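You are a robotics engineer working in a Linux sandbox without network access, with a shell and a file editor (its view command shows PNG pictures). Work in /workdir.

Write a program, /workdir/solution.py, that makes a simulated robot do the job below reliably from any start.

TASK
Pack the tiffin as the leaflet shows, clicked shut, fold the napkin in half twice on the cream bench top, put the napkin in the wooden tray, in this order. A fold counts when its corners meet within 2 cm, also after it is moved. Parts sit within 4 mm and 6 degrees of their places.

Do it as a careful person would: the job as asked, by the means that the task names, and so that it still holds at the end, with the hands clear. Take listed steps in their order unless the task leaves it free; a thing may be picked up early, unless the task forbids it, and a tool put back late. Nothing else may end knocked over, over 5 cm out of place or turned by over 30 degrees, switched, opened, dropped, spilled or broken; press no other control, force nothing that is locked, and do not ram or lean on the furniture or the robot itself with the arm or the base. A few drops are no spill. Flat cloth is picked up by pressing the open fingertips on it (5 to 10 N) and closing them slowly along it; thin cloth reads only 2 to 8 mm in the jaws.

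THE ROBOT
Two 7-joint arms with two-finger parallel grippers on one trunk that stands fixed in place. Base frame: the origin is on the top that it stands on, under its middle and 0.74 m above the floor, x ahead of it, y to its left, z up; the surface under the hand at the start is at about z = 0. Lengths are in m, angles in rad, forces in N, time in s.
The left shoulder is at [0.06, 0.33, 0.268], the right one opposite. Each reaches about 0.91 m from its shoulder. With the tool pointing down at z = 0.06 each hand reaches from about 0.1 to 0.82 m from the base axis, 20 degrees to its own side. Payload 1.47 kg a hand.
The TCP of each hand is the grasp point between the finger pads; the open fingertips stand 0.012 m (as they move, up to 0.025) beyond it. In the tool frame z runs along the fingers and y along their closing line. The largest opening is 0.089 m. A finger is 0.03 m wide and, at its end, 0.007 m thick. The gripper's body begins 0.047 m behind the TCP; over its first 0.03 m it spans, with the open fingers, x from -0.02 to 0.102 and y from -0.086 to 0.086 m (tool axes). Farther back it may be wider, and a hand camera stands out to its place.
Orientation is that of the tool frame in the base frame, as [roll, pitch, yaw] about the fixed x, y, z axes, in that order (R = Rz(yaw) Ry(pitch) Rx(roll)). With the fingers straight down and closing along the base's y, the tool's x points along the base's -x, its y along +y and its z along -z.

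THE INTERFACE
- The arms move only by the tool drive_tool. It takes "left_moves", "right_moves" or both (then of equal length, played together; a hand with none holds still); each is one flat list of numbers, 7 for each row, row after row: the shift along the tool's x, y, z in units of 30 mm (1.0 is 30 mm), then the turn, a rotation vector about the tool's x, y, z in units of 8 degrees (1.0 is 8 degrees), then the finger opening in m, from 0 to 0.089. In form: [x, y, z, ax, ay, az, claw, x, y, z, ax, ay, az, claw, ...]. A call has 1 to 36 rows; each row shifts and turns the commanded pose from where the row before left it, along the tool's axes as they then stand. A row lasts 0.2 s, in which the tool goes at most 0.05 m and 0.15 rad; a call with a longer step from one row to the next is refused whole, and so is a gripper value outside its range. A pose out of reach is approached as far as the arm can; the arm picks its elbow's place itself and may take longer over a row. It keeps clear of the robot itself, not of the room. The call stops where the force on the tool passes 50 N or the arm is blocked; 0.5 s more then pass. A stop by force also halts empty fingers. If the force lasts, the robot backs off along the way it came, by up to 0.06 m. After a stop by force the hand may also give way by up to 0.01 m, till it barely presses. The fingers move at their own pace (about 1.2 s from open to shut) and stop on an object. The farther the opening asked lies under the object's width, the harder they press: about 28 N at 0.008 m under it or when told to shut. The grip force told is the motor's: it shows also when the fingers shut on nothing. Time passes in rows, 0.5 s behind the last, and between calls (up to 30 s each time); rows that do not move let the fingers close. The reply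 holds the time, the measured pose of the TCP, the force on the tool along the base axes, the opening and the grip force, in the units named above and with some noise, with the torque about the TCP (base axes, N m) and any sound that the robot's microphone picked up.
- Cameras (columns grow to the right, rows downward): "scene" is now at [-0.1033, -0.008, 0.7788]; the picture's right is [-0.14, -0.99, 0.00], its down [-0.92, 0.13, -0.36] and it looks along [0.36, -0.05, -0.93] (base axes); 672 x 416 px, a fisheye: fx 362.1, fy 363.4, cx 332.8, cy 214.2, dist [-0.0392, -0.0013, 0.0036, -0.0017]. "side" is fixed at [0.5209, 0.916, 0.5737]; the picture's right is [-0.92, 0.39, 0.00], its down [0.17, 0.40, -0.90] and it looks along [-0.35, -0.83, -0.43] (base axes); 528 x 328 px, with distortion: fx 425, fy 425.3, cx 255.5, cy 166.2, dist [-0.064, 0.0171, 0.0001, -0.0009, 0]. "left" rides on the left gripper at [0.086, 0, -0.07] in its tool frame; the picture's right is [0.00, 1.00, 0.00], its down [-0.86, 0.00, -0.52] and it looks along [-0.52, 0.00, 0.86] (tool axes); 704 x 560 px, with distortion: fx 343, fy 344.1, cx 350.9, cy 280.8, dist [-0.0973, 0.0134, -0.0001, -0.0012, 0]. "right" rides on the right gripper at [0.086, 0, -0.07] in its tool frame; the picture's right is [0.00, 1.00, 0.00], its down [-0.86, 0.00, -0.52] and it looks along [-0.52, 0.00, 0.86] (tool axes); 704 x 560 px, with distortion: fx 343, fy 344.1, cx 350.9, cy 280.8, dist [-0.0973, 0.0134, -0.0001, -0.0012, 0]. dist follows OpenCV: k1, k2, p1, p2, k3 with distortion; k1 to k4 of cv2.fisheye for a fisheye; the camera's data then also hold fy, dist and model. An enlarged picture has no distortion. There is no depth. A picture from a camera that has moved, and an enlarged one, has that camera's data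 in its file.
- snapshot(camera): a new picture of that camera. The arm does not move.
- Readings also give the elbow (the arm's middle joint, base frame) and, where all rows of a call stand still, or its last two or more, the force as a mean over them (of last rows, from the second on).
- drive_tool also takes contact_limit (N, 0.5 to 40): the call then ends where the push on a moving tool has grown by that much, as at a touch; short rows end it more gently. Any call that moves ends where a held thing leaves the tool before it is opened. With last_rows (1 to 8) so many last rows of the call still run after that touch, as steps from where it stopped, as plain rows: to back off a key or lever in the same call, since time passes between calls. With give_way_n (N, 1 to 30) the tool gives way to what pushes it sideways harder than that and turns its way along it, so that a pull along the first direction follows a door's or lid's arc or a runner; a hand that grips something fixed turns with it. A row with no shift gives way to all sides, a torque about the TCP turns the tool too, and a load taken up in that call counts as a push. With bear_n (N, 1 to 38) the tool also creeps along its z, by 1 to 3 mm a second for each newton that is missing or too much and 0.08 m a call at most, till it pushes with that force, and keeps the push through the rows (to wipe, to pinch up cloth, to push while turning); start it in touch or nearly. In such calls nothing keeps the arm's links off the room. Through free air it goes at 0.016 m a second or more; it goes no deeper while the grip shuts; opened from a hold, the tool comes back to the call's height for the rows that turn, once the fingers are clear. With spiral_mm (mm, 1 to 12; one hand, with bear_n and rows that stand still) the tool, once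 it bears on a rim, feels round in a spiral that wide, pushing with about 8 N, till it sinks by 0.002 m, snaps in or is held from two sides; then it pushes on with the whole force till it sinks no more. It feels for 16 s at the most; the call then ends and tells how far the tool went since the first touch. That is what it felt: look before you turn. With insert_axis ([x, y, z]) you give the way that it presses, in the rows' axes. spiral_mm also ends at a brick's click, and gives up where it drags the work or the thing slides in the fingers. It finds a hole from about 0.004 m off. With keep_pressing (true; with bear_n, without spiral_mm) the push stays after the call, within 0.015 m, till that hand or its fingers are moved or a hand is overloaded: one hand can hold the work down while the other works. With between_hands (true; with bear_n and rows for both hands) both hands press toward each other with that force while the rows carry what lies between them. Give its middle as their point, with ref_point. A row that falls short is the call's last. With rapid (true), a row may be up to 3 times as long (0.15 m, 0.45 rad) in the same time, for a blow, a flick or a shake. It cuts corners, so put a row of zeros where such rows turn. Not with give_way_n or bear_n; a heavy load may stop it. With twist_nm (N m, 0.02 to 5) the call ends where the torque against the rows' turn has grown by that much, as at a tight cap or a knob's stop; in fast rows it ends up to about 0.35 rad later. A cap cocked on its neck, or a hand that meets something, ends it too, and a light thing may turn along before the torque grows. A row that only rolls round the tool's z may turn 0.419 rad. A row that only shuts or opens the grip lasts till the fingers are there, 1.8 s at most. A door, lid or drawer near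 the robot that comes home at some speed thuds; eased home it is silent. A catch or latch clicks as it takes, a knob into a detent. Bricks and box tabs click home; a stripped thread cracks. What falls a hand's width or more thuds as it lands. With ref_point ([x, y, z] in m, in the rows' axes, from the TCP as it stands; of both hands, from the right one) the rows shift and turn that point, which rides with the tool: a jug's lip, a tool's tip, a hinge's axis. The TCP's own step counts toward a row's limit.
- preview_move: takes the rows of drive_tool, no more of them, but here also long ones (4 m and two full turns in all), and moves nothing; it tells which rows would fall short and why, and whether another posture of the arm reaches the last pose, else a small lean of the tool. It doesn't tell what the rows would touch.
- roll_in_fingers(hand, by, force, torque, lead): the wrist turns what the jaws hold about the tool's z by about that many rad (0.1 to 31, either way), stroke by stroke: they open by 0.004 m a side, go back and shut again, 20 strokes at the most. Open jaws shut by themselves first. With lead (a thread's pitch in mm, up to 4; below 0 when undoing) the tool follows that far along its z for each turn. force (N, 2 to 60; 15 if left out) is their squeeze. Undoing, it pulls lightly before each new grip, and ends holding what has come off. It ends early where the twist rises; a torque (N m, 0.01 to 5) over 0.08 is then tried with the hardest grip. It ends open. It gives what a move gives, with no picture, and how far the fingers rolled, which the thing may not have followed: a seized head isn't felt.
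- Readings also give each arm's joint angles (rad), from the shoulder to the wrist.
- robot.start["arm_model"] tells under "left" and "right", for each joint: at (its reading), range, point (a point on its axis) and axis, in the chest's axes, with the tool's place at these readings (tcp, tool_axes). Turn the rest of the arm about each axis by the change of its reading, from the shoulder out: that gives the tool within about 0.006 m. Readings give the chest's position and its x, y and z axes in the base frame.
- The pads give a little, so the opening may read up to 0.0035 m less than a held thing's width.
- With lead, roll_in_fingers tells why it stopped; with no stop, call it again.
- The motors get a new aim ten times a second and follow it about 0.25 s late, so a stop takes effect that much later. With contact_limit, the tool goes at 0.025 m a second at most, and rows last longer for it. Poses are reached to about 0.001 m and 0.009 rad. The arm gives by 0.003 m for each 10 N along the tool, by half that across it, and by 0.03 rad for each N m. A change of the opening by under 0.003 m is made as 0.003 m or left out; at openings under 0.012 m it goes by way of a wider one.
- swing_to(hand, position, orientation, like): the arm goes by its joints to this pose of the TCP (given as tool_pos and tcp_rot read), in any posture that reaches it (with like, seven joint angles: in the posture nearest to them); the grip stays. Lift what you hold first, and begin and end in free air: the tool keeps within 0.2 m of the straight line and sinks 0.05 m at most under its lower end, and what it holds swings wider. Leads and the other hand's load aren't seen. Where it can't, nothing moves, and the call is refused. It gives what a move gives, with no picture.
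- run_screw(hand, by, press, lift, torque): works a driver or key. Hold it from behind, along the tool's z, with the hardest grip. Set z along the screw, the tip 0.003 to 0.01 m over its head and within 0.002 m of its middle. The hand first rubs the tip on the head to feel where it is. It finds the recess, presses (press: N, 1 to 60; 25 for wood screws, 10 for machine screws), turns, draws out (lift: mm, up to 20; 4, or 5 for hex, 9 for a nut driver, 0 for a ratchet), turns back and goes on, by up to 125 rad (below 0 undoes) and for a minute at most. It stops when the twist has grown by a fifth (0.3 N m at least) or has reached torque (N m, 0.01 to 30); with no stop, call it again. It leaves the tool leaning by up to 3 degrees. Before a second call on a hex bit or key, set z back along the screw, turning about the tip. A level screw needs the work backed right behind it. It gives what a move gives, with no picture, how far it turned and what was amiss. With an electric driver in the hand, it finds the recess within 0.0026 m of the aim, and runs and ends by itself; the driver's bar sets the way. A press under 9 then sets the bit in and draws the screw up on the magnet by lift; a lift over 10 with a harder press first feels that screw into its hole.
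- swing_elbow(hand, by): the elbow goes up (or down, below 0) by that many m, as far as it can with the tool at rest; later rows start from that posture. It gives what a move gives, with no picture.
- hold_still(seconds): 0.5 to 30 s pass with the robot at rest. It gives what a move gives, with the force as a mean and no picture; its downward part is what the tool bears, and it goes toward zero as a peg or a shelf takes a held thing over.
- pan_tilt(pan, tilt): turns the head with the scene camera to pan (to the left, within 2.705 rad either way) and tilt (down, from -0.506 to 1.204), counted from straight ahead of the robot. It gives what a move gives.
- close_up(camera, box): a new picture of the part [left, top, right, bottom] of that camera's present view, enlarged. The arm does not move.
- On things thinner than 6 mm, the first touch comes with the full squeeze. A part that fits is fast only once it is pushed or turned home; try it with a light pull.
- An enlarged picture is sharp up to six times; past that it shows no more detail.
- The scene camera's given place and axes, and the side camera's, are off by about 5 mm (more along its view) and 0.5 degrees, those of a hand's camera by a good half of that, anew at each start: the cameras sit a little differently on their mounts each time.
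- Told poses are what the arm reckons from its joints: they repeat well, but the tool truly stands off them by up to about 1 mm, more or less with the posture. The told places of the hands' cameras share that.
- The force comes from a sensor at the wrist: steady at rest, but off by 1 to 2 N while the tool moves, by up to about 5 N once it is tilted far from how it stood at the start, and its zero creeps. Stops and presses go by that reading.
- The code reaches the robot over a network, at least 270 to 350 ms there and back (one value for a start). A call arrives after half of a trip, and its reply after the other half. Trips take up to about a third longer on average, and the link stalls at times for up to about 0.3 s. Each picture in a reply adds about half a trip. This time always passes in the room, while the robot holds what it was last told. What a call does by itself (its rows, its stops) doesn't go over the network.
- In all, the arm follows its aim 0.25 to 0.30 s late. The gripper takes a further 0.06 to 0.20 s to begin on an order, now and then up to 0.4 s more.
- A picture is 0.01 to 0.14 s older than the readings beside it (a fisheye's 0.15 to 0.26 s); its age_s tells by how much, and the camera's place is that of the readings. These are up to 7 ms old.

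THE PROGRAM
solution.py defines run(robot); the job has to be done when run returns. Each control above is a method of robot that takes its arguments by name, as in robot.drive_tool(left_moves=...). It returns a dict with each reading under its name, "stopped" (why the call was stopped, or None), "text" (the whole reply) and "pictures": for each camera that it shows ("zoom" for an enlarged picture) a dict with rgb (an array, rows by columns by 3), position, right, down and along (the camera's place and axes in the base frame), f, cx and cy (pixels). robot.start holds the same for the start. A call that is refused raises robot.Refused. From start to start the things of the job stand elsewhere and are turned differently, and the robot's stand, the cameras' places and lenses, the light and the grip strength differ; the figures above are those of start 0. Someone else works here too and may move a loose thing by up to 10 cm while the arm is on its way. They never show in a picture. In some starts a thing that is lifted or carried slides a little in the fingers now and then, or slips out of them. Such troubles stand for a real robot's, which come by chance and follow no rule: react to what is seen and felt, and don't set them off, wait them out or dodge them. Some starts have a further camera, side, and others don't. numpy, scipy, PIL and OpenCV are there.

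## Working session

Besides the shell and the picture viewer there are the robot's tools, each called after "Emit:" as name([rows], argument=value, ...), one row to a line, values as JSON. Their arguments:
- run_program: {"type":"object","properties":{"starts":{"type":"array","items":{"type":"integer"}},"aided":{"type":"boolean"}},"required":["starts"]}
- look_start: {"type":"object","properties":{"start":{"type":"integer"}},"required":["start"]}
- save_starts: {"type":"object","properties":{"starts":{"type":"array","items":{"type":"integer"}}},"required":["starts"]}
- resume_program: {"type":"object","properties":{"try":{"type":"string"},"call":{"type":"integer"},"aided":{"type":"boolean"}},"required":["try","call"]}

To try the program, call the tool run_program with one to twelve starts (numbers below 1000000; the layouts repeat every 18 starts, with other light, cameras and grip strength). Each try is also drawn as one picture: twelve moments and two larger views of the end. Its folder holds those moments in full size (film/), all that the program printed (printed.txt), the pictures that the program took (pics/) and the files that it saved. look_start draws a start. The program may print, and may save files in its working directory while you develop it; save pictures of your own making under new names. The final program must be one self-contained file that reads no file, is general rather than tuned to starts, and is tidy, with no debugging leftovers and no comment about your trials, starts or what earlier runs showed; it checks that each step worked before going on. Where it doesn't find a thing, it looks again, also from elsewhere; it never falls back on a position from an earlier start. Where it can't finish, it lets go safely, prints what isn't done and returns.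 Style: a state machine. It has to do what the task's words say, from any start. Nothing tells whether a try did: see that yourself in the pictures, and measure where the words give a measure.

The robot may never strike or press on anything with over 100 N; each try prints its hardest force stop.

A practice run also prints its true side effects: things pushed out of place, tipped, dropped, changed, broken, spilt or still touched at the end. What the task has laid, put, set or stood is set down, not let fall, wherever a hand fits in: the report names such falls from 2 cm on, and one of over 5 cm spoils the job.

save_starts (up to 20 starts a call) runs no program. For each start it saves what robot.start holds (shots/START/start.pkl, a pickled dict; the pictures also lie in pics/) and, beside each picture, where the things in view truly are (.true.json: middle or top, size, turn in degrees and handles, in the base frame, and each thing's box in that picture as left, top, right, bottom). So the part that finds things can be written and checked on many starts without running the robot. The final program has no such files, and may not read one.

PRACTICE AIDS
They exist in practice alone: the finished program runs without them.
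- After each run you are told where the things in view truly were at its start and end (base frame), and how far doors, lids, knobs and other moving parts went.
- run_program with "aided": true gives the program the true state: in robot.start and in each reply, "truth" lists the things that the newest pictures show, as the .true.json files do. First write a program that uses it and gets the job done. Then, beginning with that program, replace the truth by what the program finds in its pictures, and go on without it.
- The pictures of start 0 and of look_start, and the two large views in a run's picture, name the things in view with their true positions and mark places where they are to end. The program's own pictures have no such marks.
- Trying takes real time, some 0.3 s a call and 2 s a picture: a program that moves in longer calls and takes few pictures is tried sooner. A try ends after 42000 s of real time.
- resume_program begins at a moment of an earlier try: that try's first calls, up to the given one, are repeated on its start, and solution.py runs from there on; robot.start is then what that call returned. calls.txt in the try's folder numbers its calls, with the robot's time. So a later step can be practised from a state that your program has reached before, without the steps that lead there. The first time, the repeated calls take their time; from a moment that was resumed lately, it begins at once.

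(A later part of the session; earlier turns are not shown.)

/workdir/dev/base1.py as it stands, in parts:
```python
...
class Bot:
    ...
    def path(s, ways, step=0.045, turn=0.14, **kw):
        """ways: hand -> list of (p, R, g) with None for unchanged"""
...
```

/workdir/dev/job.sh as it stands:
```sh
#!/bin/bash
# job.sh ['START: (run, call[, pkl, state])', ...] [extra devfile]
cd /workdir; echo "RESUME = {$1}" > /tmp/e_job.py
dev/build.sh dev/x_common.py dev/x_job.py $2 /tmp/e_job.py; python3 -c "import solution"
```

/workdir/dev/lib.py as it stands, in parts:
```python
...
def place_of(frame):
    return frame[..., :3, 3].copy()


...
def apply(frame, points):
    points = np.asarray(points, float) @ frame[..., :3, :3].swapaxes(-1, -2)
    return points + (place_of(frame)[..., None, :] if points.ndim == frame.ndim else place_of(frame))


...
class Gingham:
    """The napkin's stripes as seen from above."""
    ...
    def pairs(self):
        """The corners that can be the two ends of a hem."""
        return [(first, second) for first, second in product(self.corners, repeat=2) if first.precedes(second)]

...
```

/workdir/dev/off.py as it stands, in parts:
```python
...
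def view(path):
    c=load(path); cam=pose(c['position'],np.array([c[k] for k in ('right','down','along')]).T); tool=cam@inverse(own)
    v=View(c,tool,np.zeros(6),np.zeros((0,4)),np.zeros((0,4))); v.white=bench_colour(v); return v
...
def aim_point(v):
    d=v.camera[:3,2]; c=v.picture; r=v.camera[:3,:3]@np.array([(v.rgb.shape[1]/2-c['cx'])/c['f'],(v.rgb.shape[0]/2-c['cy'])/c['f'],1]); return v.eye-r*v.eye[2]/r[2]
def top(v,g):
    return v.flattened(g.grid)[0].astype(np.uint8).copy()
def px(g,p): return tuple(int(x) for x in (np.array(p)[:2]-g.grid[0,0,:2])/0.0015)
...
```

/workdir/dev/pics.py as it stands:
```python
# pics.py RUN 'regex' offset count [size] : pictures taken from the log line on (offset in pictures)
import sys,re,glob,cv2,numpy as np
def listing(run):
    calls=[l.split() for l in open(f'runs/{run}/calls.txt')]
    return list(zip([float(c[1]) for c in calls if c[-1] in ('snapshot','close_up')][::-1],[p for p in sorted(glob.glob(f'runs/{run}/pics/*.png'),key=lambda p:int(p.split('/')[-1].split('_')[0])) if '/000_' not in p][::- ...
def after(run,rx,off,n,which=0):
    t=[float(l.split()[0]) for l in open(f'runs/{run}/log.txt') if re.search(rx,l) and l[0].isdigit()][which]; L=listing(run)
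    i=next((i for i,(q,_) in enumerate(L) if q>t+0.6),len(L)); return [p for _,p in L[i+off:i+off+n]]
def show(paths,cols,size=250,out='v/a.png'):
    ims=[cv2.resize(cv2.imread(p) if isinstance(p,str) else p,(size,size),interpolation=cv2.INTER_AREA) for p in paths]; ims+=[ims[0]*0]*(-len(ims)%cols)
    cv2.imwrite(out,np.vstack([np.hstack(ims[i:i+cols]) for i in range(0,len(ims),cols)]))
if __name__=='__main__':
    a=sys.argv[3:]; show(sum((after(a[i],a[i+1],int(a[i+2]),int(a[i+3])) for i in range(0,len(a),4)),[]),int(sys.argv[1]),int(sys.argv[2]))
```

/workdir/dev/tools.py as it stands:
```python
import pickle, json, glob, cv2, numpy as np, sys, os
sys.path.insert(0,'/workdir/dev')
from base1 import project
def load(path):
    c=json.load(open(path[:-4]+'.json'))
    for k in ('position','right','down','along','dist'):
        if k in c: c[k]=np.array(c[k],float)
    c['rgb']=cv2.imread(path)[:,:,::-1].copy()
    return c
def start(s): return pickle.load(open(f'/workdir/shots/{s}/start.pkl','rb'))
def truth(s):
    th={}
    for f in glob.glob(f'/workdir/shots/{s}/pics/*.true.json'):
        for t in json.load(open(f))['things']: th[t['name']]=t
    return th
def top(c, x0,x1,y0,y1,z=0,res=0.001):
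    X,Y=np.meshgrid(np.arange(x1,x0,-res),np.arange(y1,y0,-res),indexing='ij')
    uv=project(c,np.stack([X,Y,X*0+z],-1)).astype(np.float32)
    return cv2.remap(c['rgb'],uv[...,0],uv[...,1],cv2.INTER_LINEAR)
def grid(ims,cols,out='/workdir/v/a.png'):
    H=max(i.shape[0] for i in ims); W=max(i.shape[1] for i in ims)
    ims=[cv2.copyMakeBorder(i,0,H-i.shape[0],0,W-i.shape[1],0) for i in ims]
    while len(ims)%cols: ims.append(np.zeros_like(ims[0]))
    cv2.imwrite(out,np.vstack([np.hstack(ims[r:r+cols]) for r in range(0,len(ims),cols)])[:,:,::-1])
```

```bash
cd /workdir && python3 - <<'E'
import sys; sys.path.insert(0,'dev')
from pics import *
L=listing('133_start113')
show([p for _,p in L[126:142]],4,380)
E
```

```text
(no output)
```

View /workdir/v/a.png

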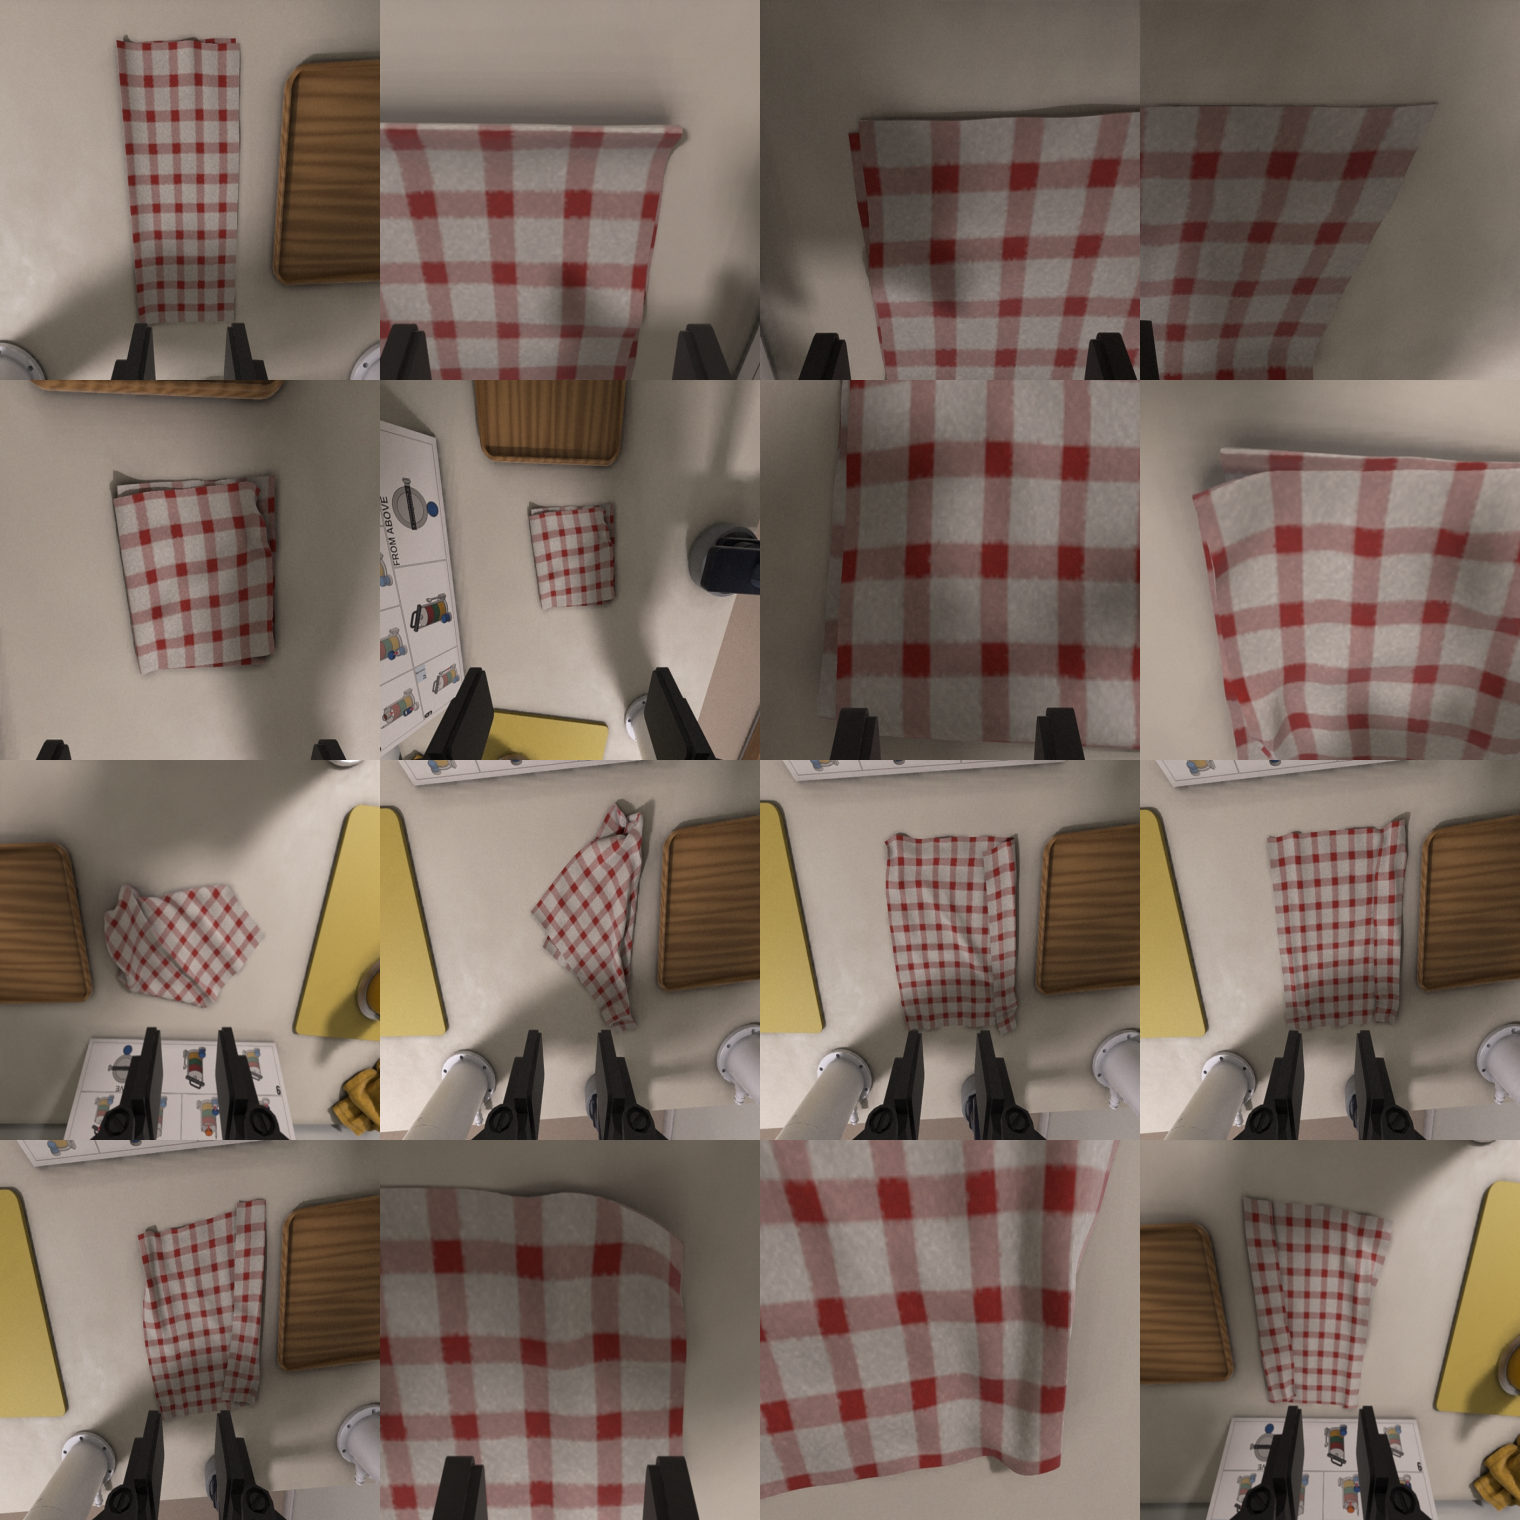

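```bash
cd /workdir && tail -260 runs/133_start113/calls.txt | head -90; ls runs/133_start113/pics | tail -5; cat dev/off.py; cat dev/x_job.py dev/e_u.py dev/e_away.py dev/e_n.py
```

```text
559 1258.1 s swing_to
560 1261.4 s drive_tool
561 1263.3 s drive_tool
562 1265.3 s drive_tool
563 1267.9 s drive_tool
564 1287.0 s drive_tool
565 1289.0 s drive_tool
566 1291.3 s drive_tool
567 1294.2 s drive_tool
568 1296.2 s drive_tool
569 1302.7 s drive_tool
570 1305.0 s drive_tool
571 1309.1 s drive_tool
572 1311.3 s swing_to
573 1313.3 s swing_to
574 1313.6 s close_up
575 1341.2 s drive_tool
576 1343.1 s swing_to
577 1345.1 s swing_to
578 1347.6 s drive_tool
579 1349.5 s drive_tool
580 1351.6 s drive_tool
581 1354.1 s drive_tool
582 1374.0 s drive_tool
583 1375.5 s drive_tool
584 1377.8 s drive_tool
585 1380.0 s drive_tool
586 1383.1 s drive_tool
587 1389.7 s drive_tool
588 1392.0 s drive_tool
589 1395.3 s drive_tool
590 1398.1 s swing_to
591 1400.1 s swing_to
592 1400.4 s close_up
593 1425.7 s drive_tool
594 1427.8 s swing_to
595 1430.1 s swing_to
596 1432.8 s drive_tool
597 1434.7 s drive_tool
598 1436.8 s drive_tool
599 1439.2 s drive_tool
600 1449.3 s drive_tool
601 1450.8 s drive_tool
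602 1453.1 s drive_tool
603 1455.4 s drive_tool
604 1458.8 s drive_tool
605 1465.4 s drive_tool
606 1467.7 s drive_tool
607 1471.8 s drive_tool
608 1474.8 s swing_to
609 1476.8 s swing_to
610 1477.1 s close_up
611 1491.2 s drive_tool
612 1496.0 s swing_to
613 1499.7 s swing_to
614 1502.3 s drive_tool
615 1502.7 s close_up
616 1503.3 s close_up
617 1505.5 s drive_tool
618 1507.6 s drive_tool
619 1510.1 s drive_tool
620 1524.8 s drive_tool
621 1526.8 s drive_tool
622 1529.1 s drive_tool
623 1531.4 s drive_tool
624 1534.7 s drive_tool
625 1541.2 s drive_tool
626 1543.5 s drive_tool
627 1546.9 s drive_tool
628 1549.9 s swing_to
629 1552.8 s swing_to
630 1555.0 s swing_to
631 1555.4 s close_up
632 1570.8 s swing_to
633 1572.1 s drive_tool
634 1574.1 s swing_to
635 1576.8 s swing_to
636 1579.0 s swing_to
637 1582.2 s drive_tool
638 1582.6 s close_up
639 1583.2 s close_up
640 1585.4 s drive_tool
641 1587.5 s drive_tool
642 1590.0 s drive_tool
643 1607.7 s drive_tool
644 1609.2 s drive_tool
645 1611.5 s drive_tool
646 1613.6 s drive_tool
647 1616.3 s drive_tool
648 1622.8 s drive_tool
878_zoom.png
880_zoom.json
880_zoom.png
882_zoom.json
882_zoom.png
import sys; sys.path.insert(0,'dev')
from lib import *
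from tools import load
import glob, json
np.set_printoptions(precision=3,suppress=True,linewidth=200)
mm=lambda x:np.round(np.array(x)*1000).astype(int).tolist()
own=pose([0.086,0,-0.07],np.array([[0,1,0],[-0.857,0,-0.515],[-0.515,0,0.857]]).T)
def view(path):
    c=load(path); cam=pose(c['position'],np.array([c[k] for k in ('right','down','along')]).T); tool=cam@inverse(own)
    v=View(c,tool,np.zeros(6),np.zeros((0,4)),np.zeros((0,4))); v.white=bench_colour(v); return v
def zooms(run): return sorted(glob.glob(f'runs/{run}/pics/*zoom.png'))
def heap(run):
    z=zooms(run); n=[int(p[-12:-9]) for p in z]
    return z[[i for i in range(8,len(n)) if n[i]-n[i-1]>=12][0]]
def aim_point(v):
    d=v.camera[:3,2]; c=v.picture; r=v.camera[:3,:3]@np.array([(v.rgb.shape[1]/2-c['cx'])/c['f'],(v.rgb.shape[0]/2-c['cy'])/c['f'],1]); return v.eye-r*v.eye[2]/r[2]
def top(v,g):
    return v.flattened(g.grid)[0].astype(np.uint8).copy()
def px(g,p): return tuple(int(x) for x in (np.array(p)[:2]-g.grid[0,0,:2])/0.0015)
import lib; lib.mm=mm

import pickle, traceback
def hook(job, robot):
    m, e, k, p, f = job.mover, job.eyes, job.scout, job.packer, job.folder
    s = Spy(m, robot); log = open('log.txt', 'a')
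    def true_carrier():
        t = s.t['tiffin carrier']; return upright([*t['centre'][:2], t['foot_top_z'][0]], t['yaw'] * DEG) @ shift([-0.011, 0.022, 0])
    def note(tag, *a):
        a = list(a)
        try:
            if tag in ('find', 'confirm', 'seat'):
                part, frame = a[:2]; t = s.t[{'cover': 'steel cover', 'handle': 'carrying handle', 'spoon': 'tiffin spoon', 'carrier': 'carrying handle'}.get(part.name, part.name)]
                if frame is not None:
                    own = {'handle': 0.0185 * Z, 'carrier': 0.0185 * Z, 'spoon': (0.005, 0, 0.053)}.get(part.name) if part.name in ('handle', 'spoon', 'carrier') else part.height / 2 * Z
                    frame = mm(apply(frame, own) - t['centre'])
                a[:2] = part.name, frame
                if tag == 'seat': a += ['true', mm(apply(inverse(true_carrier()), t['centre']) - part.seat), t['tilt']]
            if tag == 'check': d = inverse(true_carrier()) @ a[0]; a[0] = (mm(place_of(d)[:2]), round(float(yaw_of(d) / DEG), 1))
            if tag in ('strip', 'quarter'):
                c = apply(inverse(f.hem if tag == 'strip' else f.quarter), np.array(s.t['napkin']['own_corners']))
                a += ['true', str(mm(c)).replace(' ', ''), *([mm(spread(c))] if tag == 'quarter' else [])]
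        except KeyError: a = [x.name if hasattr(x, 'name') else mm(place_of(x)) if getattr(x, 'shape', 0) == (4, 4) else x for x in a]
        if tag == 'STATE':
            a += ['call', BASE[0] + s.n]
            pickle.dump(dict(state=a[0], room=m.room.__dict__, mounts=e.mounts, whites=e.whites, carrier=k.carrier, places=k.places, seated=k.seated, tried=p.tried, clicked=p.clicked, vacated=p.vacated, origin=p.origin and (p.origin[0].name, p.origin[1]), waiting=[q.name for q in job.waiting], spreads=job.spreads, cloth=job.cloth, to_do=job.to_do, aims=[(q.aim, q.opening) for q in m.arms],
                             folder={n: ([(c.pose, c.hems, c.score) for c in v] if n == 'tops' and v else v) for n, v in f.__dict__.items() if n in ('middle', 'hem', 'tops', 'sense', 'quarter', 'splays')}), open(f'st_{BASE[0] + s.n}.pkl', 'wb'))
        print(f'{getattr(s, "time", 0):.0f}', tag, *a, file=log, flush=True)
    k.note = p.note = m.note = f.note = job.note = note
    return s
BASE = [0]
def revive(job, path):
    m, e, k, p, f = job.mover, job.eyes, job.scout, job.packer, job.folder
    d = pickle.load(open(path, 'rb')); m.room.__dict__.update(d['room']); e.mounts, e.whites = d['mounts'], d['whites']; k.carrier, k.places, k.seated = d['carrier'], d['places'], d['seated']
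    p.tried, p.clicked = d.get('tried', {}), d.get('clicked', set()); job.waiting = [NAMED[n] for n in d.get('waiting', [n.name for n in PARTS if n.name not in k.seated])]; job.spreads = d.get('spreads', 0); job.cloth = d.get('cloth')
    p.vacated = d.get('vacated'); p.origin = d.get('origin') and (NAMED.get(d['origin'][0], TIFFIN), d['origin'][1])
    job.to_do = d.get('to_do', job.to_do); f.__dict__.update(d.get('folder', {}))
    if f.tops: f.tops = [Corner(*c) for c in f.tops]
    for arm, (aim, opening) in zip(m.arms, d.get('aims', [])): arm.aim, arm.opening = aim, opening
    return d.get('state')
def mend_start(robot):
    st = dict(pickle.load(open(f'/workdir/shots/{START % 18}/start.pkl', 'rb'))); st.update({k: v for k, v in robot.start.items() if k not in ('pictures', 'truth')})
    st['truth'] = robot.start.get('truth', []); robot.start = st
RESUME = {}
def run(robot):
    try:
        if START in RESUME:
            assert robot.start['time_s'] > 1, 'resume driver on a fresh start'
            r, call, *more = RESUME[START]; mend_start(robot); job = Job(robot); BASE[0] = call; hook(job, robot)
            state = revive(job, f'/workdir/runs/{r:03d}_start{START}/' + (more[0] if more else f'st_{call}.pkl')); job.eyes.look('left'); job.eyes.look('right')
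            if job.cloth is None and job.waiting: job.cloth = KDTree(job.folder.inspect().cloth()[:, :2])
            job.run(getattr(job, more[1] if more[1:] else state))
        else: job = Job(robot); hook(job, robot); job.run(job.survey)
    except Exception: print(traceback.format_exc()[-700:])
# resume from a strip: second fold, slide, stow; V[START] = (run, call, globals)
TRAY=True
def layer_notes(job, s):
    f = job.folder; old = f.note; st = {}
    def note(tag, *a):
        old(tag, *a)
        if tag == 'w': print('w', mm(np.array(a[0]) * 10), end=' ')
        if tag == 'strip' or tag == 'site' and f.hem is not None and 'o' not in st:
            c = apply(inverse(f.hem @ MIDLINE), s.corners()); d = np.argsort(c[:, 0]); pairs = [d[:2], d[2:]]
            top = [p[norm(s.corners()[p] - place_of(f.hem @ CORNERS[i])).argmin()] for i, p in enumerate(pairs)]
            if (top[0] - top[1]) % 2 == 0: top[1] = [q for q in pairs[1] if q != top[1]][0]
            low = [[q for q in p if q != t][0] for p, t in zip(pairs, top)]; st['o'] = [low[0], top[0], top[1], low[1]]
            print('S', str(mm((c[low] - c[top])[:, :2])).replace(' ', ''), end=' | ')
        if tag in ('quarter',) and 'o' in st and (tag != 'stroked' or st.setdefault('n', []).append(1) or len(st['n']) % 2):
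            c = apply(inverse(f.quarter), s.corners())[st['o'][::f.sense]] * [-1, -f.sense, 1]; z = c[:, 2] - c[:, 2].min(); d = c - c[2]
            print(tag[0], f'x{mm(d[[0, 1, 3], 0])}', *([f'y{mm(d[[0, 1, 3], 1])} z{mm(z[:2])} ={mm(spread(c))}'] if tag == 'quarter' else []), sep='', end=' | ')
    f.note = note
def attempt(step, *a):
    try: return step(*a)
    except Setback as e: print(f'[{step.__name__}: {str(e)[:40]}]', end=' ')
def onward(job):
    f = job.folder
    job.note('STATE', 'second_fold'); f.second_fold(); attempt(f.check_quarter, 0); job.note('STATE', 'slide')
    if not TRAY: return
    job.scout.find_tray(job.mover.right); tray = f.face_tray(); job.note('STATE', 'stow')
    for n in range(3):
        attempt(f.check_quarter, 0)
        try: f.stow(tray, TIP_DEPTH + 0.003 * n); break
        except Setback as e: print('[stow', str(e)[:40], ']', end=' '); job.recover(e)
    attempt(job.check_tray, 0); c = place_of(inverse(tray) @ f.quarter); print('at', mm(c[:2]), round(wrap(yaw_of(f.quarter) - yaw_of(tray)) / DEG), end=' '); job.note('STATE', 'centre'); f.centre(tray); attempt(job.check_tray, 0)
def run(robot):
    try:
        r, call, values = V[START]; globals().update(values); mend_start(robot); job = Job(robot); BASE[0] = call; s = hook(job, robot)
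        revive(job, f'/workdir/runs/{r:03d}_start{START}/st_{call}.pkl'); job.eyes.look('left'); job.eyes.look('right')
        layer_notes(job, s); job.folder.sense = 1; onward(job)
    except Exception: print(traceback.format_exc()[-400:].replace('^', '').replace('~', ''))
# napkin-only experiment: the empty carrier is put beyond the board
def away(job):
    m,k=job.mover,job.scout; arm=m.left; start=k.carrier; b=m.room.board
    post,side=choices((0,1),np.array([90,-90])*DEG); g=by_tips(shift(POSTS[post]+0.112*Z)@pointing(side),0.0096)
    goal=upright((0.4,b[1,3]+0.26,0),yaw_of(start)); mid=upright((0.38,start[1,3],0.08),yaw_of(start))
    way=[raised(start@g,0.07),start@g,raised(start@g,0.08),mid@g,raised(goal@g,0.08),raised(goal@g,0.004)]
    gaps,post=m.plan(arm,way,0.04,['carrier'],m.right.body(m.resting[m.right],OPEN)); i=gaps.argmax(); way=[w[i] for w in way]
    m.rest(m.right); m.travel(arm,way[0],post[i]); m.grip(arm,0.04); m.go(arm,way[1]); m.grip(arm,0)
    with suppress(Setback): m.go(arm,*way[2:],step=0.025)
    m.grip(arm,0.04); m.lift(arm,0.1); k.record_carrier(goal)
    m.room.tubes['parts']=[tube(apply(b,(dx,0,0.05)),0.11) for dx in (-0.06,0.06)]+SPOON.tubes(b@shift(HOLDER))
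def run(robot):
    try:
        job=Job(robot); s=hook(job,robot); f=job.folder; name,values=VARIANTS.get(START,('',{})); print(name,end=': '); globals().update(values)
        for n in range(3):
            if attempt(job.survey,n): break
        attempt(job.uncover,0)
        for n in range(3):
            if attempt(job.calibrate,n): break
        away(job); layer_notes(job,s); state=job.first_fold
        while state==job.first_fold and job.spreads<6:
            job.note('STATE','first_fold')
            try: state=job.first_fold(0)
            except Setback as e: print('[',str(e)[:40],']',end=' '); job.spreads+=1; job.recover(e)
        print('spreads',job.spreads,end=' '); attempt(f.check_strip); print('sense',f.sense,end=' '); f.sense=1; onward(job)
    except Exception: print(traceback.format_exc()[-200:].replace('^','').replace('~',''))
VARIANTS={}
```

```bash
cd /workdir && dev/job.sh && cat > dev/t90.py <<'E'
from off import *
from pics import listing, show
run=sys.argv[1]; L=listing(run); ims=[]
for i,(t,p) in enumerate(L):
    if i<int(sys.argv[2]): continue
    v=view(p)
    if v.eye[2]<0.33: continue
    g=Gingham(v,aim_point(v),0.24); im=top(v,g)
    for c in g.corners:
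        o=px(g,place_of(c.pose)); cv2.line(im,o,px(g,apply(c.pose,0.04*X)),(0,0,255),2); cv2.line(im,o,px(g,apply(c.pose,0.04*Y)),(0,200,0),2)
        cv2.putText(im,c.hems[0][0]+c.hems[1][0]+f'{c.score:.1f}',o,0,0.45,(0,0,0),1)
    cv2.putText(im,f'{i} p{len(g.pairs())}',(4,16),0,0.6,(0,0,0),2)
    ims.append(im[...,::-1])
show(ims,4,380)
E
python3 dev/t90.py 133_start113 118
```

```text
(no output)
```

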